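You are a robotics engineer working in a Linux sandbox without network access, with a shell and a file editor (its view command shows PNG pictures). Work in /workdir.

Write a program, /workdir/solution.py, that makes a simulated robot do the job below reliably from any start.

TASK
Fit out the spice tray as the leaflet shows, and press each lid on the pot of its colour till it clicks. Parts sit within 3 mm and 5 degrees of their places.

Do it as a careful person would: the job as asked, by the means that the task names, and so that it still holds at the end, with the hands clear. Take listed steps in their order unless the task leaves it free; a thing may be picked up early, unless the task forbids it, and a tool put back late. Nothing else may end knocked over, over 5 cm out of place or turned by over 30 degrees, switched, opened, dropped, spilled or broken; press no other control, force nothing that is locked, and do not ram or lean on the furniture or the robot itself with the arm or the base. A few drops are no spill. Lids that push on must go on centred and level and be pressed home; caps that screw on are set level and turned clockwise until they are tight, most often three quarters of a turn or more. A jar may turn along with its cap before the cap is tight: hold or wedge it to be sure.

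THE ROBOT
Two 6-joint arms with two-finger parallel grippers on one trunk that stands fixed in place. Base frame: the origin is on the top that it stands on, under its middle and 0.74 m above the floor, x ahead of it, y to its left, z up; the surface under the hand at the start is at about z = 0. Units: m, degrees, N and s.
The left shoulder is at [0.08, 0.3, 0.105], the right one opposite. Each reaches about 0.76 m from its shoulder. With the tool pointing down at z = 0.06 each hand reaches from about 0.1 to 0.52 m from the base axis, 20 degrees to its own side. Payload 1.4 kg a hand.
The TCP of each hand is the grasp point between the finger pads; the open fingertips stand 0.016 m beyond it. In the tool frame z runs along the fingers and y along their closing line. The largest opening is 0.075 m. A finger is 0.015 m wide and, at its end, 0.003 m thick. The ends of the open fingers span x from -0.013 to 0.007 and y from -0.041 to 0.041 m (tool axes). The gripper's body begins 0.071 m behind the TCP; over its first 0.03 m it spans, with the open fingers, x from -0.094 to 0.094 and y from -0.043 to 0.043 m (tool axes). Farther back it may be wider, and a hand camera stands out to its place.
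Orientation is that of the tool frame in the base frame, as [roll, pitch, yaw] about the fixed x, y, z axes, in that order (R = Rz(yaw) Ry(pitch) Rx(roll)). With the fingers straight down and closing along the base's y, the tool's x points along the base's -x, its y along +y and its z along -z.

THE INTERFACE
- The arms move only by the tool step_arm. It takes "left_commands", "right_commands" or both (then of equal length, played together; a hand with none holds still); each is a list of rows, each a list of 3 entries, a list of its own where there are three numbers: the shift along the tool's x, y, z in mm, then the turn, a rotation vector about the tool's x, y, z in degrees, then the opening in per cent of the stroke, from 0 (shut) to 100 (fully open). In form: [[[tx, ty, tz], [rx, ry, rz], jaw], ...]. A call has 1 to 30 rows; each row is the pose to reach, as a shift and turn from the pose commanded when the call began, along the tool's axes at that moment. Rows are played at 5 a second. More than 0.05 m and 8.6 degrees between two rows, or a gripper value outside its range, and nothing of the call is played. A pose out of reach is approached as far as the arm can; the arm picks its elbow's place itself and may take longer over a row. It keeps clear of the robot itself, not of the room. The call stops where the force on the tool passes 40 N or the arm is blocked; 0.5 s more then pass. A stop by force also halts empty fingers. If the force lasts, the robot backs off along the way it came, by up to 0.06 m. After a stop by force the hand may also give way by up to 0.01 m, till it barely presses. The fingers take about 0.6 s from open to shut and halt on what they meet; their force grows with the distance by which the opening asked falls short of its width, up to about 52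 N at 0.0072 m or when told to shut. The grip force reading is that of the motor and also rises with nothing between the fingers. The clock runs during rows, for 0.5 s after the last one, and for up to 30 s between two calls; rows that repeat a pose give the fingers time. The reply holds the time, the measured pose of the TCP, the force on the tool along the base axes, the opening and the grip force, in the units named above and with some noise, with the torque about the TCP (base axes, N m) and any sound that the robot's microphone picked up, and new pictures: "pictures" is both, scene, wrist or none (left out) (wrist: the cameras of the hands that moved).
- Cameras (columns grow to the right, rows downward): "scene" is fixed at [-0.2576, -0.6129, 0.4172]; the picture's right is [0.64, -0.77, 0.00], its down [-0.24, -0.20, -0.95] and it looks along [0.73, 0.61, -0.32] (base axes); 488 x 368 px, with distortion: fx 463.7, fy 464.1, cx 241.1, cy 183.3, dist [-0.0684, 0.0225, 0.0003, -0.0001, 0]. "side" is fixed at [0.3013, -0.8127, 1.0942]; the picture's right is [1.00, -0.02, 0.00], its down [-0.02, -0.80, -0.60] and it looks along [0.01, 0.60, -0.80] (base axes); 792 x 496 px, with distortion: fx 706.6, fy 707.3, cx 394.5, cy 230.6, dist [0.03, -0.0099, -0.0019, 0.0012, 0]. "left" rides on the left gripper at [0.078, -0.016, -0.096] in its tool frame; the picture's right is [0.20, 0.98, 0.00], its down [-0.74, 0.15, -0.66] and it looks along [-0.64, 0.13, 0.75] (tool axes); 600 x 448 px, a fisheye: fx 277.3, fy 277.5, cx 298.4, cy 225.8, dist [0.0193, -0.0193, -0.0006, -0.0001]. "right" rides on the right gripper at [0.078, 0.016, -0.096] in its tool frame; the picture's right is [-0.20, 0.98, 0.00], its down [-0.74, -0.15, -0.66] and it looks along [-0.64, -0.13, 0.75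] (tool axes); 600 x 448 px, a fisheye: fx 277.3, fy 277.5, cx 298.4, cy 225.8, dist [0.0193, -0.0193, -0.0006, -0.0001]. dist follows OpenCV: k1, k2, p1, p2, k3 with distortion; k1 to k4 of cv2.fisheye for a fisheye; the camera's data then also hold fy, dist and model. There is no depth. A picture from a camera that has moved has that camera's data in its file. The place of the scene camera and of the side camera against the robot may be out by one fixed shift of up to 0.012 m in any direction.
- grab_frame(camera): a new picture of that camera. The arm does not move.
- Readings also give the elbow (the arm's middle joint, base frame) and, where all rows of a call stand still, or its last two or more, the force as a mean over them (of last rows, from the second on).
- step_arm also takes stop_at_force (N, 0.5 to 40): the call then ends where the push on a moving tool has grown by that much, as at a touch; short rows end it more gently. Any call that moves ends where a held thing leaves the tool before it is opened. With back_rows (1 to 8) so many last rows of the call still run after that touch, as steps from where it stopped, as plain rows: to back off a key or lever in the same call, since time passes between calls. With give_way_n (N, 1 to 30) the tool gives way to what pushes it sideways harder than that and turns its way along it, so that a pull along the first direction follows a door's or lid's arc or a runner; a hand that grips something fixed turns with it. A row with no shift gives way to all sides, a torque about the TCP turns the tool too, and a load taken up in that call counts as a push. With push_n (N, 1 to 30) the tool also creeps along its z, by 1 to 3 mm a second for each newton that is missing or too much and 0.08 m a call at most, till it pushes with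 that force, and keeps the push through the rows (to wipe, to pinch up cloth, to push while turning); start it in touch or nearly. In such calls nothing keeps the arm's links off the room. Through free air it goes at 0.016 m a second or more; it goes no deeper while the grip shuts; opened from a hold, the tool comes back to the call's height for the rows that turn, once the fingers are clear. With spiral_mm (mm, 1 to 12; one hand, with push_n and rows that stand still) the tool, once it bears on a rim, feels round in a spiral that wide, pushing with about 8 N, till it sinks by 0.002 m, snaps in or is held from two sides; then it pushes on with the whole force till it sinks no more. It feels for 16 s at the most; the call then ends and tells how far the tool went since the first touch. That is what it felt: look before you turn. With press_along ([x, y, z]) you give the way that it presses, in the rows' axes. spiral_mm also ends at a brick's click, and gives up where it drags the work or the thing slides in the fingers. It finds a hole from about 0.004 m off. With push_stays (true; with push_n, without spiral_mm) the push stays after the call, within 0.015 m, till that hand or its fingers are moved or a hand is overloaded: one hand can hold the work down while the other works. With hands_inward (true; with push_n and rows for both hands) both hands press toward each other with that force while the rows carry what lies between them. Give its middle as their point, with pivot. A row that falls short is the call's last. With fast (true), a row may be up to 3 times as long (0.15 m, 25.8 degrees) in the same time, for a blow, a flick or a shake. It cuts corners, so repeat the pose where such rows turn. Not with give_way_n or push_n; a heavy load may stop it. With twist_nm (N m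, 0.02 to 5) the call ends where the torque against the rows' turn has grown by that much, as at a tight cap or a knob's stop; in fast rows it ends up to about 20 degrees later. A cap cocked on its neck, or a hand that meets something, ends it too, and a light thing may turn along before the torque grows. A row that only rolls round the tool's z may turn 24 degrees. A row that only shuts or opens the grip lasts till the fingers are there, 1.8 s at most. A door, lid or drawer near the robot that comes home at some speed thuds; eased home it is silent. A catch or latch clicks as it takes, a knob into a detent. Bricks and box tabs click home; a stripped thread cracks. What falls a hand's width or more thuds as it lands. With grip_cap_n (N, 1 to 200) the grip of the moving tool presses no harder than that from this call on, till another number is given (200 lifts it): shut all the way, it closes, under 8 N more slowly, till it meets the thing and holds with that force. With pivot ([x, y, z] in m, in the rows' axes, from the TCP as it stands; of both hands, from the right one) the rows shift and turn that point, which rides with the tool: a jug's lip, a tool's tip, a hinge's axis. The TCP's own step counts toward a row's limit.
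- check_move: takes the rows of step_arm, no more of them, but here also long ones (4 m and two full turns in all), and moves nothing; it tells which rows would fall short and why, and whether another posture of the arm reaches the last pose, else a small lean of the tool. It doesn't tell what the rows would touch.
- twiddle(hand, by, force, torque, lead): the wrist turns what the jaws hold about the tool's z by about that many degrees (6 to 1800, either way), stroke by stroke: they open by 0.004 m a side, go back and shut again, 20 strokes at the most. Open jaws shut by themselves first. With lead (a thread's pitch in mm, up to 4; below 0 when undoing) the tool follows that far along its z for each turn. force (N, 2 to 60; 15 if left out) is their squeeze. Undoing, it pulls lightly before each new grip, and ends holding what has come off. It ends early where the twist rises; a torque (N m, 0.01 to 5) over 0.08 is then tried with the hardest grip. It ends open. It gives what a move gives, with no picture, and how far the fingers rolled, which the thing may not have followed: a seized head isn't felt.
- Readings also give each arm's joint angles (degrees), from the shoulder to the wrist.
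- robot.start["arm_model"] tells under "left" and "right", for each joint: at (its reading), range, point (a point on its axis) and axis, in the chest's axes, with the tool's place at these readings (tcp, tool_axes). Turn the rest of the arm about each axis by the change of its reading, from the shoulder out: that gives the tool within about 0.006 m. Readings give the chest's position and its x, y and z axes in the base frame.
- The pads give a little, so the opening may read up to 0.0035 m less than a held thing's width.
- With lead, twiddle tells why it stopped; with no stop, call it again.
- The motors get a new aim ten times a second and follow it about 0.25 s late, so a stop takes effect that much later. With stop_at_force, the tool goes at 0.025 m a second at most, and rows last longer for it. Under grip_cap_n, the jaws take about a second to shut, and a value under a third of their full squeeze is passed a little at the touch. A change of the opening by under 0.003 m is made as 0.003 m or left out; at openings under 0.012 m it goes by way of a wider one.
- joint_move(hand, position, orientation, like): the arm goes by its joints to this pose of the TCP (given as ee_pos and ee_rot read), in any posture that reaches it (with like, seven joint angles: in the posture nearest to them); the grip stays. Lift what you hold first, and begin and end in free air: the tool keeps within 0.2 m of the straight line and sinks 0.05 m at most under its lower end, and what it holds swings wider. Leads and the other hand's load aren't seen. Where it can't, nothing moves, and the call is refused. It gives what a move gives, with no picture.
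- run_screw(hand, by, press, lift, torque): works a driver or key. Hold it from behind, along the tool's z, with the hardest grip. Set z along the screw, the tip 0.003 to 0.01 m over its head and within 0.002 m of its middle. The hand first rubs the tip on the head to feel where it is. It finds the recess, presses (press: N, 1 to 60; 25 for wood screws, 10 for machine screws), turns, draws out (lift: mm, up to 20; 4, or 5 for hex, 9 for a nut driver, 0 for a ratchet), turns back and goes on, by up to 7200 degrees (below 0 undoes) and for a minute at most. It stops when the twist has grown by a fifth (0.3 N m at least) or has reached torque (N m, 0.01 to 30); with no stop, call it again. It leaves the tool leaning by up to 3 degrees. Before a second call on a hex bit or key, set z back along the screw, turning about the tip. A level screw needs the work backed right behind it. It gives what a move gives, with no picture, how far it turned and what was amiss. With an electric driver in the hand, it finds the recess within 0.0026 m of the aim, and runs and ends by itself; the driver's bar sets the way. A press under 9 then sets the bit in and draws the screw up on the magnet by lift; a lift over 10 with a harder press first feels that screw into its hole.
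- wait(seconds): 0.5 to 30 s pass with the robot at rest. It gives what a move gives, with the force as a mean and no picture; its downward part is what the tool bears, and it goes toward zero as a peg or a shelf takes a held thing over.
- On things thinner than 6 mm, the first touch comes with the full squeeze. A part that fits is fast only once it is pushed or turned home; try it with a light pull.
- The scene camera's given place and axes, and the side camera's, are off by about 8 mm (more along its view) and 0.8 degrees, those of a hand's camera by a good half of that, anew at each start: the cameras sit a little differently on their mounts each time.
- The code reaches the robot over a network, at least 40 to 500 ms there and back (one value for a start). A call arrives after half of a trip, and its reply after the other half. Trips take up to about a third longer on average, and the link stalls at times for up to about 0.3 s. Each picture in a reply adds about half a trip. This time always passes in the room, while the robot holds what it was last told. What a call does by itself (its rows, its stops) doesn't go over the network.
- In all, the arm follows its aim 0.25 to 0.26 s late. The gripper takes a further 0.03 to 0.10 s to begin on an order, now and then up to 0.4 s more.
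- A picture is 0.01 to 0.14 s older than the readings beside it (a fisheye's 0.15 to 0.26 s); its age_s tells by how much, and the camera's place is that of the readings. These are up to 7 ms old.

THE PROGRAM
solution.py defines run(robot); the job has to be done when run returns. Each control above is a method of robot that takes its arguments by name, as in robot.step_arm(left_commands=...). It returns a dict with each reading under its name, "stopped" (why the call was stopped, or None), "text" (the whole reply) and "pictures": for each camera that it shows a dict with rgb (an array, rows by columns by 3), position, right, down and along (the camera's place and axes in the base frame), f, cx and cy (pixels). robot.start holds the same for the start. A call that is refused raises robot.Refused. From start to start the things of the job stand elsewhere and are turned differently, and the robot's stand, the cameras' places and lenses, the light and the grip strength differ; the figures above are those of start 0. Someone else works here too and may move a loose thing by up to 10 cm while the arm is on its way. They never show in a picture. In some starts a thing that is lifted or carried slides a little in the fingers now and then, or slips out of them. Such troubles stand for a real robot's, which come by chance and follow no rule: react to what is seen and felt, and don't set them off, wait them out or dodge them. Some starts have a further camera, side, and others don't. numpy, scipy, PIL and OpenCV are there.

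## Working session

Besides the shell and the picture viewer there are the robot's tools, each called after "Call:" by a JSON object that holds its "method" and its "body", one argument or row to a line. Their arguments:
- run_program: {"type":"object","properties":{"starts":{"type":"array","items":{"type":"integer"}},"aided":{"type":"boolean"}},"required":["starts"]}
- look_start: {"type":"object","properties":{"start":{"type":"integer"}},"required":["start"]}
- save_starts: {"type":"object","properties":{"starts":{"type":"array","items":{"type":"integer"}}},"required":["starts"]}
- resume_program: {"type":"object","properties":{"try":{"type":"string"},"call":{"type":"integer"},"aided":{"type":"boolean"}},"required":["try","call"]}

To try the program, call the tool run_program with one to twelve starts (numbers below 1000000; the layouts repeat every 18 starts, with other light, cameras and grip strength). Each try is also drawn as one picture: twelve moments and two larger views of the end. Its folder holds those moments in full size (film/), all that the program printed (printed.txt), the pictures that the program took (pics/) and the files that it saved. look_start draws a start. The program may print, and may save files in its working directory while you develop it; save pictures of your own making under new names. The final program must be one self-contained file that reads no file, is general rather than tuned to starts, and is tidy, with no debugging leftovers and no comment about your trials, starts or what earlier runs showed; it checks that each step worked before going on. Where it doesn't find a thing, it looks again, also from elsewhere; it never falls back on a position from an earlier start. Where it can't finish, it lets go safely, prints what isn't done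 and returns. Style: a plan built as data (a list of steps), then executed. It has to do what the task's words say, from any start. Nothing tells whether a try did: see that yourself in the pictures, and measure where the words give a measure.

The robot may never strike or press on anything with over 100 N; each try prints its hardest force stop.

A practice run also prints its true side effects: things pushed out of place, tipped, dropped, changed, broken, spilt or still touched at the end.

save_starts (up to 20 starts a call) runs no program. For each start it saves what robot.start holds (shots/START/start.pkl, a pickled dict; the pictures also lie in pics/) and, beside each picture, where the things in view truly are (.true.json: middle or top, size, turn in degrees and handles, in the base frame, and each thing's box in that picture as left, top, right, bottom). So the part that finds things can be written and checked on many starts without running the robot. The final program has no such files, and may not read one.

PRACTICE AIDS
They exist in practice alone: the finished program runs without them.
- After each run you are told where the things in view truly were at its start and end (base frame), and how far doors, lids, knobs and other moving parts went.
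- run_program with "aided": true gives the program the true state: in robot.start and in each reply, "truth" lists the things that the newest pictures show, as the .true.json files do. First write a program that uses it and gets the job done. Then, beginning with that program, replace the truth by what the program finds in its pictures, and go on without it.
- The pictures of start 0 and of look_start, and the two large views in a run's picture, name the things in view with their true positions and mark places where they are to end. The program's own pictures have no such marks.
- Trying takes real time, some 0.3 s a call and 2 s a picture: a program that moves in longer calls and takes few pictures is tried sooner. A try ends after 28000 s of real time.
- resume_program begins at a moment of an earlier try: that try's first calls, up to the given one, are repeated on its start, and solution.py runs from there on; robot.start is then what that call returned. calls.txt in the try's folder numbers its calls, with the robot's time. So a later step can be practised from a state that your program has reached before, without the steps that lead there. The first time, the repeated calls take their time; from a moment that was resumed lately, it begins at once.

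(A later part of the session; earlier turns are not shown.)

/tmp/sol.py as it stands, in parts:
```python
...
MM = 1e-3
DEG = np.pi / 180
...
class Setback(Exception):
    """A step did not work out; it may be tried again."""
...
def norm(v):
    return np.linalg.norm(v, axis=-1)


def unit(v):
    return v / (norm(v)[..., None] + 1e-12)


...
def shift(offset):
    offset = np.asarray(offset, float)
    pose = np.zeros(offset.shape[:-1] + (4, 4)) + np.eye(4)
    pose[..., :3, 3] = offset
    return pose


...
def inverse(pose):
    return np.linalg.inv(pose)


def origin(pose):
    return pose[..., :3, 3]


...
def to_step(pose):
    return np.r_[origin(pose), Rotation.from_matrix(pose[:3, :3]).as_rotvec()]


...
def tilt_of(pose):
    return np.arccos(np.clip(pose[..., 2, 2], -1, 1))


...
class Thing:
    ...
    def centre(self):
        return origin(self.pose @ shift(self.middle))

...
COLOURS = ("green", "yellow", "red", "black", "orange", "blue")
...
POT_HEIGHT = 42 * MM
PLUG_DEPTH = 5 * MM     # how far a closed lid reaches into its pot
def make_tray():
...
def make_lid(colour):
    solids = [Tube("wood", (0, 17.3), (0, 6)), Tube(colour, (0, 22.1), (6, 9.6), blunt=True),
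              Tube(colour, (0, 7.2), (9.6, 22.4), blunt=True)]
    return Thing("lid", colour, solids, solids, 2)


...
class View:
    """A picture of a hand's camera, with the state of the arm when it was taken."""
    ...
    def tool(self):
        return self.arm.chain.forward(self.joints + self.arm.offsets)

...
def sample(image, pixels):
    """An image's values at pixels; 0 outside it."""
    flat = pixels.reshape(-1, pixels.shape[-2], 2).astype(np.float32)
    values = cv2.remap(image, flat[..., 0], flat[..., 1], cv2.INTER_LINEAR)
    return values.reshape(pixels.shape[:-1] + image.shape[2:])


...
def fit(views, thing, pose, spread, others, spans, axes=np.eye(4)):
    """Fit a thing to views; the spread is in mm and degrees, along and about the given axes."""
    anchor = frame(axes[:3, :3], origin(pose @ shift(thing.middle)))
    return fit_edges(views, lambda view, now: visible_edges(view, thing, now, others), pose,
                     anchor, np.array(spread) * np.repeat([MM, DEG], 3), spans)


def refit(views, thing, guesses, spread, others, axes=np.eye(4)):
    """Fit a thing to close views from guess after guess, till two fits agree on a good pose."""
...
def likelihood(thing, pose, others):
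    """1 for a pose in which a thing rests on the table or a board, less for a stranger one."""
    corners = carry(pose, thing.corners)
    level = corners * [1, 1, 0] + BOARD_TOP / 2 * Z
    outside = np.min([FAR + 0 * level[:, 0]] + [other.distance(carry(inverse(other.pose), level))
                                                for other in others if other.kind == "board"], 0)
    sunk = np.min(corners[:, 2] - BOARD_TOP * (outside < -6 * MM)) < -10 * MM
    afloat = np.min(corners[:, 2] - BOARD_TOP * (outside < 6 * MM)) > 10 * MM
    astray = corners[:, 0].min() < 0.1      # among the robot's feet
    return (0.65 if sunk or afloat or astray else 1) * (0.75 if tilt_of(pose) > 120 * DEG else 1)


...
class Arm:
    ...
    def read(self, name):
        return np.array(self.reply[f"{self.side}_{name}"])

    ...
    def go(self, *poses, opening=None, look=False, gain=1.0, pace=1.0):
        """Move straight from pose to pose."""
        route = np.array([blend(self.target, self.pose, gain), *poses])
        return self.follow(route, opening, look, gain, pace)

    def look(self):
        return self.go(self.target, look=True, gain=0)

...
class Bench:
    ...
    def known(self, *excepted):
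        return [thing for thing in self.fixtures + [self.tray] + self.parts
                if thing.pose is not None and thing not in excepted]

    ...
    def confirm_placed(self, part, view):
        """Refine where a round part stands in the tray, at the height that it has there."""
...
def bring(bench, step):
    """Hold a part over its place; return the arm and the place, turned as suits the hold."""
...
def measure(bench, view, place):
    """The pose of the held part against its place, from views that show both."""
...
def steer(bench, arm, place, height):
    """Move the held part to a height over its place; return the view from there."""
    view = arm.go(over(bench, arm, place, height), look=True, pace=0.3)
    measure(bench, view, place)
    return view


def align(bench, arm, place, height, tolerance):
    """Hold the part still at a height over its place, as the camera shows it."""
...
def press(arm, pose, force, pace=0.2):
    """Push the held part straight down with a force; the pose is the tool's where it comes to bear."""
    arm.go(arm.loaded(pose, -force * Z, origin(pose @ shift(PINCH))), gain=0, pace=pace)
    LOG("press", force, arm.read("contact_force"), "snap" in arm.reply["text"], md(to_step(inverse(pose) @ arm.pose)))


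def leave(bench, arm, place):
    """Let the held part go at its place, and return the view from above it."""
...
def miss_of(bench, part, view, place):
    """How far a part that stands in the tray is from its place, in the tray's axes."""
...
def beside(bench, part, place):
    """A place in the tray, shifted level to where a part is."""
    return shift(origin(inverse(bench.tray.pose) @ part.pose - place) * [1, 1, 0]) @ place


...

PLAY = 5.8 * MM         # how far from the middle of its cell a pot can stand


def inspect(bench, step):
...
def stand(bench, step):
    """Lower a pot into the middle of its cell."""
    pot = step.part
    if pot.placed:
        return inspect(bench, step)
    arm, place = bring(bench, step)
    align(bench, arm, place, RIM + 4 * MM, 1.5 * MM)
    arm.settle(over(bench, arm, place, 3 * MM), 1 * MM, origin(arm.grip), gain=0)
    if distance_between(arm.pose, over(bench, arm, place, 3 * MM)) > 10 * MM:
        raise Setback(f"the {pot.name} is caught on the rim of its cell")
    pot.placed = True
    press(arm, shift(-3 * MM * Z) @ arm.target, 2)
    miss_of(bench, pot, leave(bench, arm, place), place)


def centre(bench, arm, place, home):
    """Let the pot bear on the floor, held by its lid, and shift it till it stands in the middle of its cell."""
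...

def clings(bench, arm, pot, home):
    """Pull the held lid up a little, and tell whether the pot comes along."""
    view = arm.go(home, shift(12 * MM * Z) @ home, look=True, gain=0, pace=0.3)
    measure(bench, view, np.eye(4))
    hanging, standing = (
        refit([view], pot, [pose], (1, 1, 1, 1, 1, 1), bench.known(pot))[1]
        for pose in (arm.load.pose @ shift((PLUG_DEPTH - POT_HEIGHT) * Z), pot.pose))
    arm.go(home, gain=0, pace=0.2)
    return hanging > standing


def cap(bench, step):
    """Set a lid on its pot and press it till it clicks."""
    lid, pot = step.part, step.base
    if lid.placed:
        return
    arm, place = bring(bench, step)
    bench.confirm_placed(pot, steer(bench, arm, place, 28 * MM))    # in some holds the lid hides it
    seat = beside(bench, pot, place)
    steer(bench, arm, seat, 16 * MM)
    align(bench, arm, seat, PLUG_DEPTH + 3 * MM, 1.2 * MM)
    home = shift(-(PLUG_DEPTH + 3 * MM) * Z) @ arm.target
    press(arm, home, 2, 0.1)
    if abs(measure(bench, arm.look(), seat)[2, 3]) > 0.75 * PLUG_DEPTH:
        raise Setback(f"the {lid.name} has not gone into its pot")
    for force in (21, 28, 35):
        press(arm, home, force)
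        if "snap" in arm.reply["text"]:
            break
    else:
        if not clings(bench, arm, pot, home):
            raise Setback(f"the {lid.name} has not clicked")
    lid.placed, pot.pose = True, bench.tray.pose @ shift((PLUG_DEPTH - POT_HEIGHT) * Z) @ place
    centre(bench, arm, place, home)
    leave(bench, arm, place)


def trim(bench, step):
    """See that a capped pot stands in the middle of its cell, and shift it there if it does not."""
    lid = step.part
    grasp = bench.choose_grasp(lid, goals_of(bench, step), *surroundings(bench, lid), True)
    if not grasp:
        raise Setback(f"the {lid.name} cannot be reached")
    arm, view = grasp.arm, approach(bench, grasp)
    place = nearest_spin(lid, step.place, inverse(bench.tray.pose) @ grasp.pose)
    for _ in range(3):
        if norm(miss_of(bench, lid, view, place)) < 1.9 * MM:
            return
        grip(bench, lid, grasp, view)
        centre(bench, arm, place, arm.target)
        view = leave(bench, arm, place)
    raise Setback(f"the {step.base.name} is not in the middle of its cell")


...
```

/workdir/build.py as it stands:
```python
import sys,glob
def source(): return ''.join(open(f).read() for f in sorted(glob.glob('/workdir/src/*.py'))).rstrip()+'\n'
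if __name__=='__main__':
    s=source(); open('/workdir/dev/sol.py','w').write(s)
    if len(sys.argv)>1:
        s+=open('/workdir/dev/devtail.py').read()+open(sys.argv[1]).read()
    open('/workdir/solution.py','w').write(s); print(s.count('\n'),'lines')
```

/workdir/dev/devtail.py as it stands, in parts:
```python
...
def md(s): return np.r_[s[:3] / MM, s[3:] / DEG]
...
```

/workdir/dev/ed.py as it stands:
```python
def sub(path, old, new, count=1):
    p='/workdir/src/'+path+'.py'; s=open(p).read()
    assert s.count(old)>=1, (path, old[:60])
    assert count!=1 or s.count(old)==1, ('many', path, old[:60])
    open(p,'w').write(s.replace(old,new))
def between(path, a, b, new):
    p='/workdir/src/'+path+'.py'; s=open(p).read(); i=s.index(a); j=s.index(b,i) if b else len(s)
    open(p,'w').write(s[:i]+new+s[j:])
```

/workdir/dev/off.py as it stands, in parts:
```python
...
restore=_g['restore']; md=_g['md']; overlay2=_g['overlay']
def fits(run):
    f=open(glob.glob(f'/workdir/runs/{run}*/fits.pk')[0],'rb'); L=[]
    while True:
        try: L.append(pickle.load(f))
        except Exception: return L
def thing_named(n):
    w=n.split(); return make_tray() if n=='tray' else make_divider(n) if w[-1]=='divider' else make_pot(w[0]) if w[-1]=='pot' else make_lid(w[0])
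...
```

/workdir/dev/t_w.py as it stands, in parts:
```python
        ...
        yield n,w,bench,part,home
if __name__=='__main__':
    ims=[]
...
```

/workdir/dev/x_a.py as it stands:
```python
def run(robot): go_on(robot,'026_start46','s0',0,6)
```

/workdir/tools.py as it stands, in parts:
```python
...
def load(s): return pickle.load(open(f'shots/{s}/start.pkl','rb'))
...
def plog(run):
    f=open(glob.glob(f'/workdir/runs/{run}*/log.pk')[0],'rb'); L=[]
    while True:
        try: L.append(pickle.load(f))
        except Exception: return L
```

View /workdir/pics/m.png

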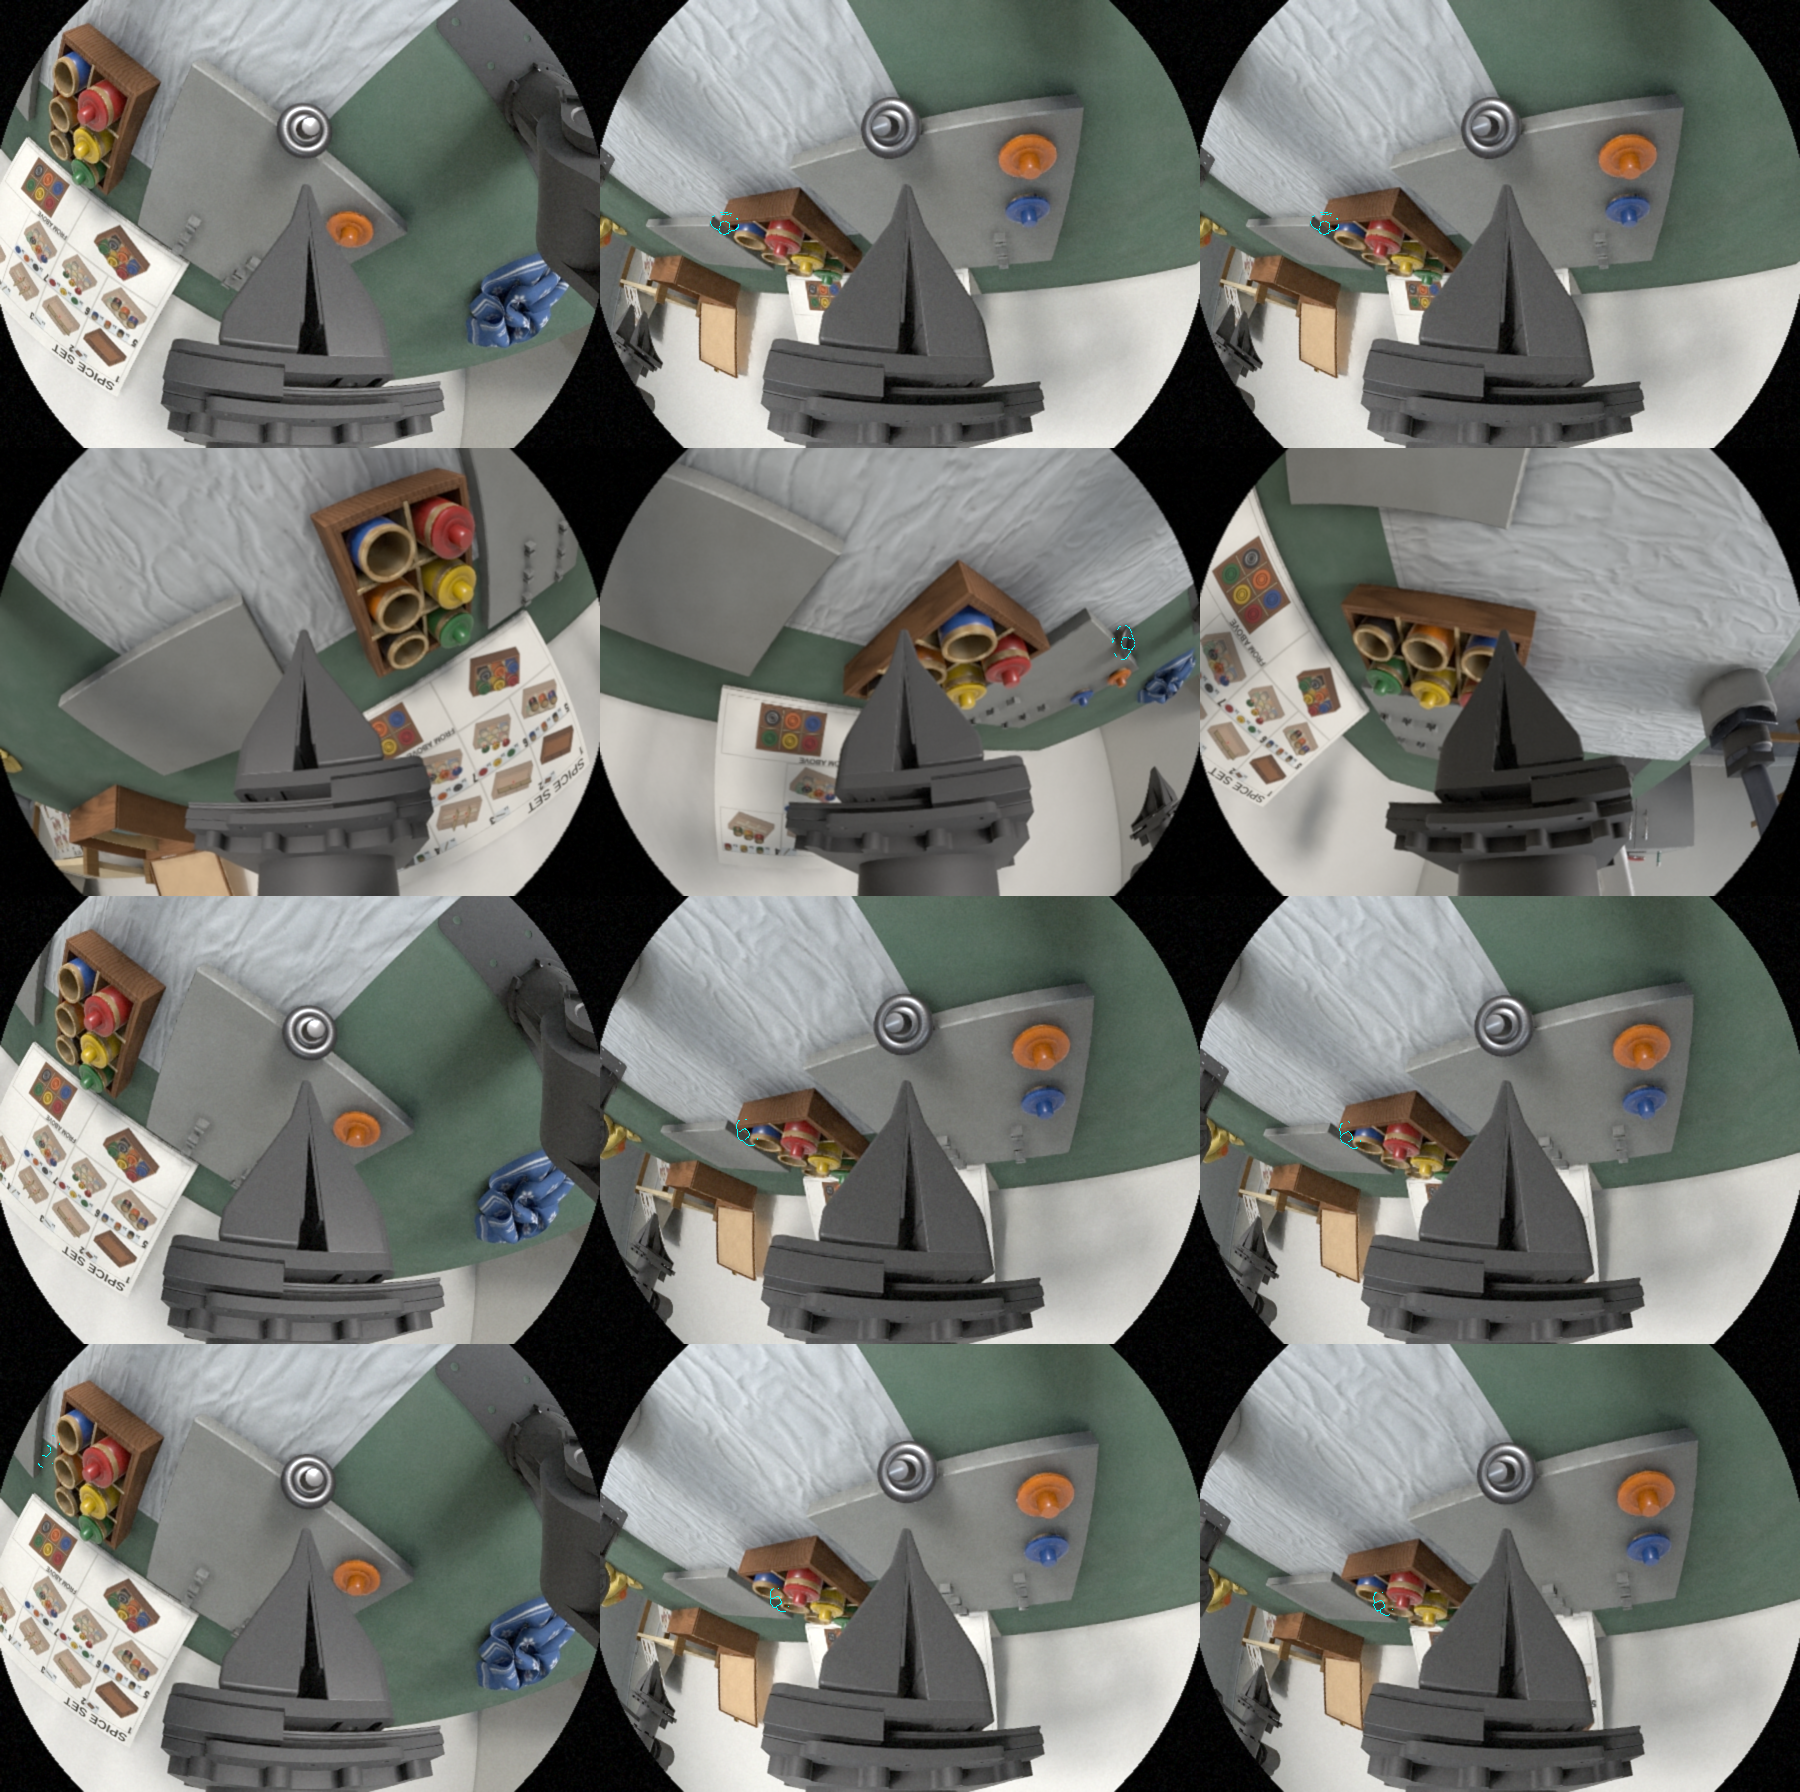

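```bash
cd /workdir && grep -B8 -A10 -m1 "SETBACK.*\(left it\|leaves\|held\|slip\|stopped\)" runs/032_start74/dev.txt | cut -c1-220; grep -h SETBACK runs/029*/dev.txt runs/03*/dev.txt | sed 's/.*SETBACK //; s/red\|green\|blue\|black\|orange\|yellow/X/; s/row [0-9]*/row N/' | cut -c1-140 | sort | uniq -c | sort -rn
```

```text
[136 t343] checkpoint s7
[136 t343] plan yellow pot None
[138 t0] detour yellow pot ('right', np.float64(28.2), 0.044, 0.06)
[139 t350] confirm yellow pot r moved [-0.2  0.6  2.   0.5  0.  -0.6] z 23.4 tilt 89.7 [0.64 0.61]
[140 t352] confirm yellow pot r moved [-0.  -0.4 -0.5  0.3  0.  -0. ] z 23.1 tilt 90.0 [0.69 0.61]
[142 t357] grasp miss [ 0.32 -0.04 -0.3  -0.24  0.08  0.09] width 0.0426 53.8
[143 t358] load yellow pot r moved [-0.2 -0.1 -0.9 -0.   0.  -0. ] z 54.4 tilt 90.4 [0.92]
[143 t358] aside 25.79177651498727 [170.5   56.81  21.58] 89.99999999999999
[144 t360] SETBACK the right arm was stopped: stopped in row 5 (right hand): the held thing left the tool; the commanded pose is now the measured one
[153 t378] find yellow pot [ 404. -433.   22.] tilt 1 [0.61]
[155 t0] plan yellow pot ('right', np.float64(0.3))
[156 t384] confirm yellow pot r moved [-0.2 -0.   0.5 -0.   0.1 -0. ] z 1.3 tilt 1.2 [0.72 0.54]
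[157 t386] confirm yellow pot r moved [-0.3 -0.8 -0.9 -0.2  0.3 -0.1] z 0.4 tilt 1.5 [0.68 0.49]
[159 t390] grasp miss [-0.85 -0.   -0.81  0.   -0.07 -0.13] width 0.0426 54.2
[160 t392] load yellow pot r moved [ 0.  0.  0. -0.  0.  0.] z 29.6 tilt 1.7 [0.61]
[160 t392] put 0.44885744457934407
[161 t398] tray tray r moved [-0.8 -0.3  2.1 -0.2 -0.2  0.1] z 2.7 tilt 0.2 [0.88]
[161 t398] load yellow pot r moved [-0.  0. -0. -0.  0.  0.] z 49.0 tilt 0.6 [0.58]
[161 t398] measure [-1.69 -2.19 38.19 -0.19  0.38 -0.4 ] F [0.1 0.6 0.4]
     16 the X lid has not gone into its pot
     14 the X lid is not where it was
     10 the X pot is not where it was
      8 the hand does not get to the X pot
      6 the tray is not clearly seen
      4 there is no place from which to watch
      4 the X pot is not seen in its place
      3 the sightings of the tray do not agree
      3 the X lid lies otherwise than it seemed
      3 row N steps farther than a row can; nothing moved
      2 the tray is not where it was
      2 the right arm was stopped: stopped in row N (right hand): the force on the tool passed its limit at 40 N (the readings are from after the st
      2 the long divider is not in sight
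      2 the left arm was stopped: stopped in row N (left hand): the arm was blocked; the commanded pose is now the measuX one
      2 the hand does not get to the X lid
      2 the X lid is not in sight
      1 the tray has been moved meanwhile
      1 the short divider is not where it was
      1 the short divider does not go fully down
      1 the right arm was stopped: stopped in row N (right hand): the held thing left the tool; the commanded pose is now the measuX one
      1 the long divider is not seen in its grooves
      1 the long divider does not go fully down
      1 the X pot is not in the middle of its cell
      1 the X pot is not in sight
      1 the X pot is not held as it has to be
```

```bash
cd /workdir && cat > /tmp/e2.py <<'EOF'
import sys; sys.path.insert(0,'/workdir/dev')
from ed import *
sub('i_skills','''    press(arm, shift(-3 * MM * Z) @ arm.target, 2)
    miss_of(bench, pot,''','''    arm.go(shift(-4 * MM * Z) @ arm.target, gain=0, pace=0.2)
    miss_of(bench, pot,''')
sub('i_skills','''    align(bench, arm, seat, PLUG_DEPTH + 3 * MM, 1.2 * MM)
    home = shift(-(PLUG_DEPTH + 3 * MM) * Z) @ arm.target
    press(arm, home, 2, 0.1)
    if abs(measure(bench, arm.look(), seat)[2, 3]) > 0.75 * PLUG_DEPTH:
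        raise Setback(f"the {lid.name} has not gone into its pot")
''','''    home = sink(bench, arm, seat)
''')
sub('i_skills','''def clings(''','''def sink(bench, arm, seat):
    """Let the held lid down into its pot, trying round the seat as long as it lands on the rim.

    Returns the tool's pose for the closed lid.
    """
    for nudge in NUDGES:
        align(bench, arm, seat @ shift(nudge), PLUG_DEPTH + 3 * MM, 1.2 * MM)
        home = shift(-(PLUG_DEPTH + 3 * MM) * Z) @ arm.target
        press(arm, home, 2, 0.1)
        if abs(measure(bench, arm.look(), seat)[2, 3]) < 0.64 * PLUG_DEPTH:
            return home
        arm.go(shift(12 * MM * Z) @ home, gain=0, pace=0.3)
    raise Setback(f"the {arm.load.name} does not go into its pot")


def clings(''')
sub('i_skills','''PLAY = 5.8 * MM         # how far from the middle of its cell a pot can stand
''','''PLAY = 5.8 * MM         # how far from the middle of its cell a pot can stand
NUDGES = np.array([0 * X, X, -X, Y, -Y, 1.6 * X]) * 2.2 * MM
''')
sub('i_skills','''miss_of(bench, lid, view, place)) < 1.9 * MM''','''miss_of(bench, lid, view, place)) < 1.8 * MM''')
sub('d_search','''    return (0.65 if sunk or afloat or astray else 1) * (0.75 if tilt_of(pose) > 120 * DEG else 1)
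''','''    moved = 0 if thing.pose is None else norm(origin(pose - thing.pose))
    return ((0.65 if sunk or afloat or astray else 1) * (0.75 if tilt_of(pose) > 120 * DEG else 1)
            / (1 + moved / 0.6))
''')
sub('d_search','''    """1 for a pose in which a thing rests on the table or a board, less for a stranger one."""''','''    """1 for a pose in which a thing rests on the table or a board as it was last seen, less for a stranger one."""''')
EOF
python /tmp/e2.py && echo "def run(robot): carry_on(robot,'033_start57',15,16)" > dev/x_a.py && python build.py dev/x_a.py
```

```text
2195 lines
```

Call:
{"method": "resume_program", "body": {
  "try": "033_start57",
  "call": 357
}}

```text
start 57: the program ran to its end; ended at 942 s after 100 calls; force stops 0; side effects: none; picture: runs/034_start57/film.png
truly, at the start (base frame, m): spice tray middle [0.405, 0.084, 0.018], turned 7.0 degrees; long divider middle [0.446, 0.305, 0.032], turned -90.0 degrees; short divider middle [0.403, 0.305, 0.032], turned -90.0 degrees; short divider middle [0.489, 0.305, 0.032], turned -90.0 degrees; red spice pot middle [0.231, -0.154, 0.021], turned 117.0 degrees; yellow spice pot middle [0.493, -0.074, 0.028], turned -7.0 degrees; green spice pot middle [0.307, -0.16, 0.039], turned 81.0 degrees; blue spice pot middle [0.34, -0.272, 0.039], turned 177.0 degrees; orange spice pot middle [0.302, -0.038, 0.028], turned 104.0 degrees; black spice pot middle [0.23, -0.229, 0.021], turned -12.0 degrees; red pot lid middle [0.362, 0.229, 0.03], turned -94.0 degrees; yellow pot lid middle [0.251, 0.235, 0.03], turned 47.0 degrees; green pot lid middle [0.325, 0.303, 0.03], turned -76.0 degrees; blue pot lid middle [0.324, 0.394, 0.03], turned 6.0 degrees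; orange pot lid middle [0.262, 0.381, 0.03], turned -90.0 degrees; black pot lid middle [0.262, 0.305, 0.03], turned -90.0 degrees
truly, at the end (base frame, m): spice tray middle [0.406, 0.084, 0.018], turned 7.0 degrees; long divider middle [0.406, 0.084, 0.022], turned 7.0 degrees; short divider middle [0.434, 0.088, 0.022], turned -83.0 degrees; short divider middle [0.378, 0.081, 0.022], turned 97.0 degrees; red spice pot middle [0.348, 0.105, 0.029], turned 150.0 degrees; yellow spice pot middle [0.4, 0.113, 0.029], turned 31.0 degrees; green spice pot middle [0.457, 0.121, 0.029], turned 114.0 degrees; blue spice pot middle [0.352, 0.047, 0.029], turned -145.0 degrees; orange spice pot middle [0.407, 0.059, 0.029], turned 34.0 degrees; black spice pot middle [0.463, 0.064, 0.029], turned 1.0 degrees; red pot lid middle [0.348, 0.105, 0.056], turned -32.0 degrees; yellow pot lid middle [0.4, 0.113, 0.056], turned 42.0 degrees; green pot lid middle [0.457, 0.121, 0.056], turned -99.0 degrees; blue pot lid middle [0.324, 0.394, 0.03], turned 6.0 degrees; orange pot lid middle [0.262, 0.381, 0.03], turned -90.0 degrees; black pot lid middle [0.463, 0.064, 0.056], turned -87.0 degrees
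setback: the left arm was stopped: stopped in row 6 (left hand): the arm was blocked; the commanded pose is now the measured one
```

```bash
cd /workdir; grep -v "tray tray\|load black\|confirm" runs/034_start57/dev.txt | cut -c1-130; python - <<'EOF'
import re
T=open('/workdir/runs/034_start57/dev.txt').read()
print(re.findall(r'\[(\d+) t\d+\] SETB',T))
EOF
```

```text
[357 t769] checkpoint s15
[359 t0] plan black lid ('left', np.float64(3.6))
[363 t779] grasp miss [-0.7   0.02  2.67  0.09 -0.27  0.25] width 0.0143 57.2
[364 t781] put 0.8996948240786011
[365 t785] measure [ 0.3  -5.12 40.   -0.07  0.05 -0.69] F [-1.   0.2  0.2]
[366 t787] measure [-0.75  0.   25.62  0.01  0.6  -0.16] F [ 0.1 -0.4 -0.6]
[366 t787] placed black pot l moved [-0.4 -0.6  0.  -0.  -0.  -0. ] z 9.2 tilt 0.2 [0.64]
[367 t791] measure [ 0.63  2.73 17.06  0.05 -0.03  0.14] F [ 0.6 -0.1  0.3]
[370 t795] measure [-0.63  2.56  7.99 -0.1  -0.14  0.3 ] F [-0.2  0.  -0.2]
[375 t802] measure [ 0.89  0.17  7.85  0.16  0.02 -0.  ] F [ 0.2 -0.7  0.2]
[376 t805] press 2 [0.2 0.5 4.1] False [-0.53 -0.56 -3.51 -0.36  0.17  0.05]
[377 t806] measure [-0.52 -0.08  3.85  0.31 -0.14  0.21] F [ 0.3 -1.   4.4]
[383 t814] measure [ 0.47 -1.47  6.73  0.11  0.51 -0.2 ] F [-0.8  0.  -0.5]
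[387 t820] measure [-0.84 -0.61  8.67 -0.07 -0.15 -0.02] F [ 0.1 -0.6  0.3]
[388 t823] press 2 [1.3 0.3 5.9] False [ 1.18 -1.58 -4.17 -0.07 -0.09  0.14]
[389 t824] measure [-0.6  -0.65  3.89 -0.07 -0.17  0.02] F [ 0.3 -0.3  4.4]
[392 t830] measure [ 0.1  -0.7   8.16 -0.12  0.    0.03] F [ 0.9 -0.9  0.7]
[393 t832] press 2 [1.1 1.1 4.3] False [ 0.1   0.05 -4.03  0.06  0.23 -0.04]
[394 t834] measure [-5.93 -0.59  2.97 -0.16 -8.24 -0.01] F [-0.2 -0.5  3.7]
[395 t838] press 21 [ 0.   0.3 22.1] False [ 5.07 -0.13 -0.28  0.    1.53  0.05]
[396 t840] press 28 [ 0.1 -0.6 27. ] False [8.81 0.18 4.74 0.3  2.33 0.04]
[397 t842] SETBACK the left arm was stopped: stopped in row 6 (left hand): the arm was blocked; the commanded pose is now the meas
[402 t850] put 1.4857569014906526
[403 t852] measure [ 0.73  0.54 38.27  0.33 -2.02  0.08] F [ 3.  -1.8  1.1]
[404 t854] measure [-0.72 -0.53 31.38  0.29 -0.43 -0.24] F [-0.4  0.8 -0.2]
[404 t854] placed black pot l moved [-0.3  0.3  0.  -0.   0.  -0. ] z 9.0 tilt 0.1 [0.6]
[405 t858] measure [-1.17 -1.06 13.19 -0.13  3.36  0.29] F [ 0.4 -0.1 -0.2]
[409 t863] measure [-0.41 -1.16  8.18  0.05 -0.06 -0.22] F [-0.1  0.7 -0.5]
[414 t869] measure [-0.33 -0.91  8.23  0.27  0.37 -0.18] F [-1.  -0.1 -0.3]
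[415 t872] press 2 [0.2 0.  4.2] False [ 0.41  0.38 -4.01  0.07  0.44  0.03]
[416 t873] measure [-2.11 -0.15  4.42 -0.01  0.31 -0.03] F [-0.7  0.5  3.9]
[420 t880] measure [-0.7   1.01  7.31  0.27  0.19  0.11] F [ 0.4 -1.   0.7]
[424 t885] measure [ 0.48 -0.46  8.54 -0.03  0.01 -0.08] F [ 0.7  0.2 -0.3]
[425 t888] press 2 [ 2.3 -1.2  1.3] False [ 0.89  0.96 -0.06  0.2   0.09  0.04]
[426 t890] measure [ 2.46  0.15 -0.56  0.05 -1.71 -0.18] F [0.1 0.  1.1]
[427 t894] press 21 [ 0.   0.9 19.7] True [8.92 0.35 4.27 0.21 1.69 0.21]
[428 t898] press 2 [-0.3  0.  -0.8] False [ 1.5   0.8   1.28  0.36  0.48 -0.05]
[429 t900] placed black lid l moved [-1.7  1.3 -0.  -0.  -0.   0. ] z 45.7 tilt 0.1 [0.53]
[429 t900] MISS black lid [-3.49  3.54  0.  ] [-0.2  1.   0.6]
[435 t908] press 2 [0.3 0.3 2.1] False [ 1.64  0.88 -0.71 -0.15  0.4   0.08]
[436 t910] placed black lid l moved [-0.5  0.2 -0.   0.   0.   0. ] z 45.9 tilt 0.2 [0.48]
[436 t910] MISS black lid [-0.33  2.56  0.  ] [0.6 0.9 2.3]
[446 t922] press 2 [-2.   1.9  1.8] False [ 2.43 -0.63 -1.24  0.05  0.4   0.26]
[447 t923] placed black lid l moved [ 0.1 -0.2 -0.  -0.   0.   0. ] z 46.1 tilt 0.1 [0.47]
[447 t923] MISS black lid [-2.37  1.95  0.  ] [-0.5  0.7  1.4]
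[452 t931] press 2 [0.6 0.1 2.8] False [ 0.82  0.01 -0.24 -0.01  0.3   0.18]
[453 t932] placed black lid l moved [ 0.   0.1 -0.   0.   0.   0. ] z 46.0 tilt 0.1 [0.43]
[453 t932] MISS black lid [-0.6   0.35  0.  ] [-0.4  0.9  2.6]
[456 t938] checkpoint s16
['397']
```

```bash
cd /workdir && cat > dev/mk_seated.py <<'EOF'
"""cache views of seated lids held in the hand"""
from off import *
out=[]
for d in sorted(glob.glob('/workdir/runs/03[023]_*')+glob.glob('/workdir/runs/029*')):
    run=os.path.basename(d); F=fits(run); L=plog(run)
    ck=sorted(glob.glob(d+'/ck_s1[2-9]*'))
    if not ck: continue
    seen=set()
    for f in F:
        if f[1]!='placed' or 'lid' not in f[2] or f[2] in seen: continue
        seen.add(f[2]); k=12+COLOURS.index(f[2].split()[0]); bench,_=restore(run,'s%d'%k)
        r=L[f[0]][2]; arm=[a for a in bench.arms if a.side==f[3]][0]; arm.reply=r
        if arm.width>.018: continue
        tr=[g for g in F if g[0]==f[0] and g[1]=='tray'][0]; ld=[g for g in F if g[0]<f[0] and g[1]=='load'][-1]
        mo=tr[7]@inverse(bench.tray.pose)
        oth=[(t.name,mo@t.pose) for t in bench.parts if t.placed]
        arm.robot=None; arm.reply={k:v for k,v in r.items() if k!='pictures'}
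        out.append(dict(run=run,n=f[0],name=f[2],pic=r['pictures'][f[3]],arm=arm,tray=tr[7],lid=f[7],grip=inverse(ld[5])@ld[7],oth=oth))
    print(run,len(out),flush=True)
pickle.dump(out,open('/workdir/dev/seated.pk','wb'))
EOF
python dev/mk_seated.py | tail -1
cat > dev/t_seat.py <<'EOF'
from off import *
import sol
D=pickle.load(open('/workdir/dev/seated.pk','rb')); TH={}
def test(tag,verbose=False):
    R=[]
    for d in D:
        arm=d['arm']; v=View(arm,d['pic']); lid=thing_named(d['name']); lid.pose=d['lid']; arm.load=lid; tray=sol.make_tray(); tray.pose=d['tray']
        oth=[]
        for n,p in d['oth']:
            t=thing_named(n); t.pose=p; t.placed=True; oth.append(t)
        tp,ts=fit([v],tray,tray.pose,(5,5,2,.6,.6,2),oth+[lid],(3,3,3,2,2)); tray.pose=tp
        p0=v.tool@d['grip']
        p,s=fit([v],lid,p0,(3,.15,3,.1,5,.1),oth+[tray],(3,3,3,2,2),v.tool)
        eye=origin(v.pose)-origin(p); c=unit(eye)[2]
        z=(inverse(tp)@p@shift([0,0,.008]))[2,3]/MM-53
        R.append((z/c,(inverse(tp)@p0@shift([0,0,.008]))[2,3]/MM-53,z,tilt_of(inverse(tp)@p)/DEG,s,ts,COLOURS.index(lid.colour),np.degrees(np.arccos(c))))
    R=np.array(R)
    print(tag,'along mean %.2f sd %.2f min %.1f max %.1f | sup %.2f tray %.2f | by colour'%(R[:,0].mean(),R[:,0].std(),R[:,0].min(),R[:,0].max(),R[:,4].mean(),R[:,5].mean()),*['%s %.1f/%.1f'%(c[:3],R[R[:,6]==i,0].mean(),R[R[:,6]==i,0].std()) for i,c in enumerate(COLOURS)],flush=True)
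    return R
def variant(mode):
    def seek(view, pixels, across, sides, span):
        offsets = np.arange(-span - 2, span + 2.1, 0.5)
        lines = pixels[:, None] + offsets[:, None] * across[:, None]
        sideways = (across[:, ::-1] * [1, -1])[:, None]
        profile = sum(sample(view.image, lines + k * sideways) for k in (-1, 0, 1)) / 3
        if mode>1: profile=255*(profile/255)**mode*1.5
        level=norm(profile) if mode==0 else norm(profile).mean(1,keepdims=True)
        strength = (norm(np.roll(profile, -1, 1) - np.roll(profile, 1, 1)) / (level + 100) - 0.012) / 0.04
        best = 4 + (strength * np.exp(-0.5 * (offsets / span) ** 2))[:, 4:-4].argmax(1)
        before, peak, after = (strength[np.arange(len(best)), best + k] for k in (-1, 0, 1))
        refined = np.clip((after - before) / np.maximum(2 * peak - before - after, 1e-6), -2, 2)
        return offsets[best] + refined / 4, np.clip(peak, 0, 1)
    sol.seek_edges=seek
if __name__=='__main__':
    for m in (0,1,1.5,2.2):
        variant(m); R=test('mode %s'%m)
        if m==0: print('as held: z mean %.2f sd %.2f'%(R[:,1].mean(),R[:,1].std()), np.sort(R[:,1])[[0,1,2,3,-3,-2,-1]]); print(np.corrcoef(R.T)[0])
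EOF
time python dev/t_seat.py
```

```text
033_start68 123
mode 0 along mean -0.27 sd 0.70 min -1.8 max 1.5 | sup 0.70 tray 0.82 | by colour gre -0.5/0.7 yel 0.1/0.6 red -0.3/0.6 bla -0.5/0.7 ora -0.1/0.8 blu -0.4/0.6
as held: z mean -0.49 sd 0.61 [-1.82 -1.65 -1.58 -1.56  0.88  1.08  1.15]
[ 1.    0.75  0.99 -0.02  0.1  -0.05 -0.02 -0.28]
mode 1 along mean -0.66 sd 0.55 min -2.0 max 0.7 | sup 0.72 tray 0.80 | by colour gre -0.8/0.6 yel -0.6/0.5 red -0.6/0.5 bla -0.7/0.6 ora -0.6/0.7 blu -0.8/0.4
mode 1.5 along mean -1.06 sd 0.51 min -2.6 max 0.3 | sup 0.73 tray 0.77 | by colour gre -1.0/0.7 yel -1.2/0.3 red -1.0/0.5 bla -0.9/0.5 ora -1.1/0.5 blu -1.3/0.4
mode 2.2 along mean -1.42 sd 0.69 min -3.6 max 0.7 | sup 0.66 tray 0.64 | by colour gre -1.2/0.8 yel -1.7/0.3 red -1.3/0.5 bla -0.9/0.7 ora -1.7/0.6 blu -1.7/0.6
real	1m11.309s
user	1m10.986s
sys	0m0.495s
```

```bash
cd /workdir && cat > /tmp/a.py <<'EOF'
import sys; sys.path.insert(0,'/workdir/dev')
from t_seat import *
for run,base,calls,col in (('034_start57',357,(366,377,389,394,416,426,429,436,447,453),'black'),('033_start61',0,(396,408),'blue')):
  L=plog(run); F=fits(run); bench,_=restore(run,'s15' if base else 's17'); arm=bench.arms[0]; ims=[]
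  for n in calls:
    arm.reply=L[n-base][2]; v=View(arm,L[n-base][2]['pictures']['left']); tr=[g for g in F if g[0]==n and g[1]=='tray'][0]; ld=[g for g in F if g[0]<=n and g[1]=='load'][-1]
    o=[]
    for m in (0,1):
        variant(m); lid=make_lid(col); arm.load=lid; lid.pose=v.tool@inverse(ld[5])@ld[7]; tray=make_tray(); tray.pose=tr[7]; mo=tr[7]@inverse(bench.tray.pose); oth=[]
        for t in bench.parts:
            if t.placed: u=thing_named(t.name); u.pose=mo@t.pose; u.placed=True; oth.append(u)
        tp,ts=fit([v],tray,tray.pose,(5,5,2,.6,.6,2),oth+[lid],(3,3,3,2,2)); tray.pose=tp
        p,s=fit([v],lid,lid.pose,(3,.15,3,.1,5,.1),oth+[tray],(3,3,3,2,2),v.tool); lid.pose=p
        pot=[t for t in oth if t.name==col+' pot'][0]; 
        pp,ps=fit([v],pot,pot.pose,(3,3,3,.1,.1,.1),[t for t in oth if t is not pot]+[tray,lid],(3,3,3,2,2),tp)
        o.append('lid %s grip %s s%.2f pot %s s%.2f trayz %.1f'%((origin(inverse(tp)@p)/MM).round(1),md(to_step(inverse(v.tool)@p))[[0,2,4]].round(1),s,(origin(inverse(tp)@pp)/MM).round(1),ps,tp[2,3]/MM))
    print(n,*o,sep=' | ')
EOF
python /tmp/a.py
```

```text
366 | lid [ 55.4 -27.4  70.6] grip [   7.1   30.2 -158.3] s0.63 pot [ 50.7 -24.7   9.5] s0.66 trayz 1.0 | lid [ 54.8 -27.   71.1] grip [   7.5   29.5 -158.5] s0.70 pot [ 50.5 -24.6   9.4] s0.54 trayz 1.0
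377 | lid [ 51.2 -25.2  49. ] grip [   7.1   30.  -158.8] s0.47 pot [ 50.8 -24.3  10.4] s0.81 trayz 0.8 | lid [ 51.1 -25.2  49.3] grip [   7.    29.8 -159.5] s0.47 pot [ 51.1 -24.5  10.1] s0.87 trayz 0.8
389 | lid [ 49.6 -24.5  49.5] grip [   8.5   29.  -156.9] s0.48 pot [ 51.1 -24.6  10.1] s0.78 trayz 0.8 | lid [ 49.6 -24.7  49.2] grip [   8.3   29.3 -162.4] s0.30 pot [ 51.5 -24.9   9.7] s0.84 trayz 0.8
394 | lid [ 47.3 -22.6  47.9] grip [   8.5   30.4 -168.9] s0.57 pot [ 52.3 -25.1   8.7] s0.88 trayz 0.8 | lid [ 47.7 -22.7  47.9] grip [   8.2   30.4 -169.4] s0.55 pot [ 52.1 -25.    9.1] s0.83 trayz 0.9
416 | lid [ 49.  -23.6  49.7] grip [   9.7   28.1 -150.1] s0.64 pot [ 50.1 -24.2  10.3] s0.86 trayz 0.4 | lid [ 48.6 -23.5  49.9] grip [   9.8   27.8 -150.6] s0.63 pot [ 51.  -24.8   9.4] s0.89 trayz 0.4
426 | lid [ 53.5 -26.8  44.5] grip [   8.7   29.6 -152.5] s0.64 pot [ 49.1 -23.6  11. ] s0.74 trayz 0.6 | lid [ 53.7 -26.5  44.6] grip [   8.8   29.2 -153.2] s0.63 pot [ 50.3 -24.2  10.1] s0.79 trayz 0.8
429 | lid [ 53.7 -25.6  43.3] grip [   9.    29.  -150.2] s0.61 pot [ 50.2 -23.2  10. ] s0.74 trayz 0.9 | lid [ 54.  -25.6  43.4] grip [   8.9   28.9 -151. ] s0.66 pot [ 50.8 -23.4   9.7] s0.82 trayz 1.0
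436 | lid [ 57.3 -26.8  42.9] grip [   9.    29.1 -150.1] s0.57 pot [ 52.6 -23.7  11. ] s0.45 trayz 1.1 | lid [ 57.4 -26.8  43. ] grip [   9.    28.9 -150.7] s0.54 pot [ 53.5 -24.1  10.3] s0.55 trayz 1.1
447 | lid [ 54.4 -26.6  42.9] grip [   9.9   28.5 -153.1] s0.45 pot [ 50.6 -24.2  10.8] s0.44 trayz 1.2 | lid [ 55.4 -27.2  42.9] grip [   9.    28.9 -150.4] s0.44 pot [ 51.5 -24.6  10.3] s0.58 trayz 1.2
453 | lid [ 56.9 -28.9  42.8] grip [   9.1   29.1 -150.4] s0.59 pot [ 55.5 -24.5   7.8] s0.37 trayz 1.1 | lid [ 56.9 -28.8  42.9] grip [   9.1   28.9 -150.9] s0.60 pot [ 54.9 -24.    8.1] s0.33 trayz 1.1
396 | lid [-55.9 -31.2  49.9] grip [  12.2   25.1 -137.8] s0.65 pot [-54.9 -30.3   8.6] s0.84 trayz -1.6 | lid [-55.6 -30.7  49.7] grip [  12.    25.5 -137.9] s0.66 pot [-54.7 -30.2   8.5] s0.86 trayz -1.5
408 | lid [-54.  -32.2  50. ] grip [  12.5   25.  -136.6] s0.64 pot [-54.1 -30.3   8.9] s0.79 trayz -1.6 | lid [-53.7 -31.4  49.9] grip [  12.1   25.6 -136.8] s0.69 pot [-53.8 -29.5   8.5] s0.81 trayz -1.6
```

```bash
cd /workdir && grep -h "press 2[18]\|press 35" runs/029*/dev.txt runs/03*/dev.txt | sed 's/^\[[^]]*\] //' | awk '{t=($0~/True/); print $2,t}' | sort | uniq -c; grep -H "press 21.*False" -A2 runs/029*/dev.txt runs/03[023]*/dev.txt | cut -c6-140;  grep -h "press 21.*True" runs/029*/dev.txt runs/03*/dev.txt | sed 's/.*press 21 \[\([^]]*\)\].*/\1/' | awk '{print int($3)}' | sort -n | uniq -c | tr '\n' ';'
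```

```text
      3 21 0
    124 21 1
      2 28 0
033_start57/dev.txt:[543 t1124] press 21 [ 0.9  0.9 20.8] False [ 4.85 -0.61  2.99  0.32  1.25 -0.  ]
033_start57/dev.txt-[544 t1126] press 28 [ 0.7  1.  27.1] False [ 8.07 -1.24  8.56  0.68  1.74 -0.39]
033_start57/dev.txt-[545 t1128] SETBACK the left arm was stopped: stopped in row 6 (left hand): the arm was blocked; the commanded pose

033_start57/dev.txt:[562 t1161] press 21 [-0.7 -0.4 22.5] False [10.55  1.23  2.28 -0.2   2.64  0.25]
033_start57/dev.txt-[563 t1164] SETBACK the left arm was stopped: stopped in row 8 (left hand): the arm was blocked; the commanded pose
033_start57/dev.txt-[563 t1164] aside 0.7690141365118811 [160.   0.   0.] 0.0
      3 17;     10 18;     26 19;     39 20;     37 21;      7 22;      2 23;
```

```bash
cd /workdir && cat > /tmp/e3.py <<'EOF'
import sys; sys.path.insert(0,'/workdir/dev')
from ed import *
between('i_skills','def sink(','def trim(','''def clicks(bench, arm, pot, home):
    """Press the held lid home and tell whether it is fast: it was heard to click, or the pot comes up with it."""
    for force in (21, 26):
        press(arm, home, force)
        if "snap" in arm.reply["text"]:
            return True
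    view = arm.go(home, shift(12 * MM * Z) @ home, look=True, gain=0, pace=0.3)
    measure(bench, view, np.eye(4))
    hanging, standing = (
        refit([view], pot, [pose], (1, 1, 1, 1, 1, 1), bench.known(pot))[1]
        for pose in (arm.load.pose @ shift((PLUG_DEPTH - POT_HEIGHT) * Z), pot.pose))
    arm.go(home, gain=0, pace=0.2)
    return hanging > standing


def cap(bench, step):
    """Set a lid on its pot and press it till it clicks; as long as it lands on the rim, try beside."""
    lid, pot = step.part, step.base
    if lid.placed:
        return
    arm, place = bring(bench, step)
    bench.confirm_placed(pot, steer(bench, arm, place, 28 * MM))    # in some holds the lid hides it
    seat = beside(bench, pot, place)
    steer(bench, arm, seat, 16 * MM)
    for nudge in NUDGES:
        align(bench, arm, seat @ shift(nudge), PLUG_DEPTH + 3 * MM, 1.2 * MM)
        home = shift(-(PLUG_DEPTH + 3 * MM) * Z) @ arm.target
        press(arm, home, 2, 0.1)
        if abs(measure(bench, arm.look(), seat)[2, 3]) < 3.2 * MM and clicks(bench, arm, pot, home):
            break
        arm.go(shift(12 * MM * Z) @ home, gain=0, pace=0.3)
    else:
        raise Setback(f"the {lid.name} does not go on its pot")
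    lid.placed, pot.pose = True, bench.tray.pose @ shift((PLUG_DEPTH - POT_HEIGHT) * Z) @ place
    centre(bench, arm, place, home)
    leave(bench, arm, place)


''')
sub('i_skills','''NUDGES = np.array([0 * X, X, -X, Y, -Y, 1.6 * X]) * 2.2 * MM
''','''# Where to try a lid, from its seeming seat.  The camera judges worst along its line of sight, x.
NUDGES = np.array([0 * X, 3 * X, 5 * X, -3 * X, 2.5 * Y, -2.5 * Y]) * MM
''')
EOF
python /tmp/e3.py && python build.py dev/x_a.py
```

```text
2186 lines
```

Call:
{"method": "resume_program", "body": {
  "try": "033_start57",
  "call": 357
}}

```text
start 57: the program ran to its end; ended at 882 s after 67 calls; force stops 0; side effects: none; picture: runs/035_start57/film.png
truly, at the start (base frame, m): spice tray middle [0.405, 0.084, 0.018], turned 7.0 degrees; long divider middle [0.446, 0.305, 0.032], turned -90.0 degrees; short divider middle [0.403, 0.305, 0.032], turned -90.0 degrees; short divider middle [0.489, 0.305, 0.032], turned -90.0 degrees; red spice pot middle [0.231, -0.154, 0.021], turned 117.0 degrees; yellow spice pot middle [0.493, -0.074, 0.028], turned -7.0 degrees; green spice pot middle [0.307, -0.16, 0.039], turned 81.0 degrees; blue spice pot middle [0.34, -0.272, 0.039], turned 177.0 degrees; orange spice pot middle [0.302, -0.038, 0.028], turned 104.0 degrees; black spice pot middle [0.23, -0.229, 0.021], turned -12.0 degrees; red pot lid middle [0.362, 0.229, 0.03], turned -94.0 degrees; yellow pot lid middle [0.251, 0.235, 0.03], turned 47.0 degrees; green pot lid middle [0.325, 0.303, 0.03], turned -76.0 degrees; blue pot lid middle [0.324, 0.394, 0.03], turned 6.0 degrees; orange pot lid middle [0.262, 0.381, 0.03], turned -90.0 degrees; black pot lid middle [0.262, 0.305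, 0.03], turned -90.0 degrees
truly, at the end (base frame, m): spice tray middle [0.406, 0.084, 0.018], turned 7.0 degrees; long divider middle [0.406, 0.084, 0.022], turned 7.0 degrees; short divider middle [0.434, 0.088, 0.022], turned -83.0 degrees; short divider middle [0.379, 0.081, 0.022], turned 97.0 degrees; red spice pot middle [0.348, 0.105, 0.029], turned 150.0 degrees; yellow spice pot middle [0.4, 0.113, 0.029], turned 31.0 degrees; green spice pot middle [0.457, 0.121, 0.029], turned 114.0 degrees; blue spice pot middle [0.353, 0.047, 0.029], turned -145.0 degrees; orange spice pot middle [0.407, 0.059, 0.029], turned 34.0 degrees; black spice pot middle [0.465, 0.062, 0.029], turned 0.0 degrees; red pot lid middle [0.348, 0.105, 0.056], turned -32.0 degrees; yellow pot lid middle [0.4, 0.113, 0.056], turned 42.0 degrees; green pot lid middle [0.457, 0.121, 0.056], turned -99.0 degrees; blue pot lid middle [0.324, 0.394, 0.03], turned 6.0 degrees; orange pot lid middle [0.262, 0.381, 0.03], turned -90.0 degrees; black pot lid middle [0.465, 0.062, 0.056], turned -88.0 degrees
```

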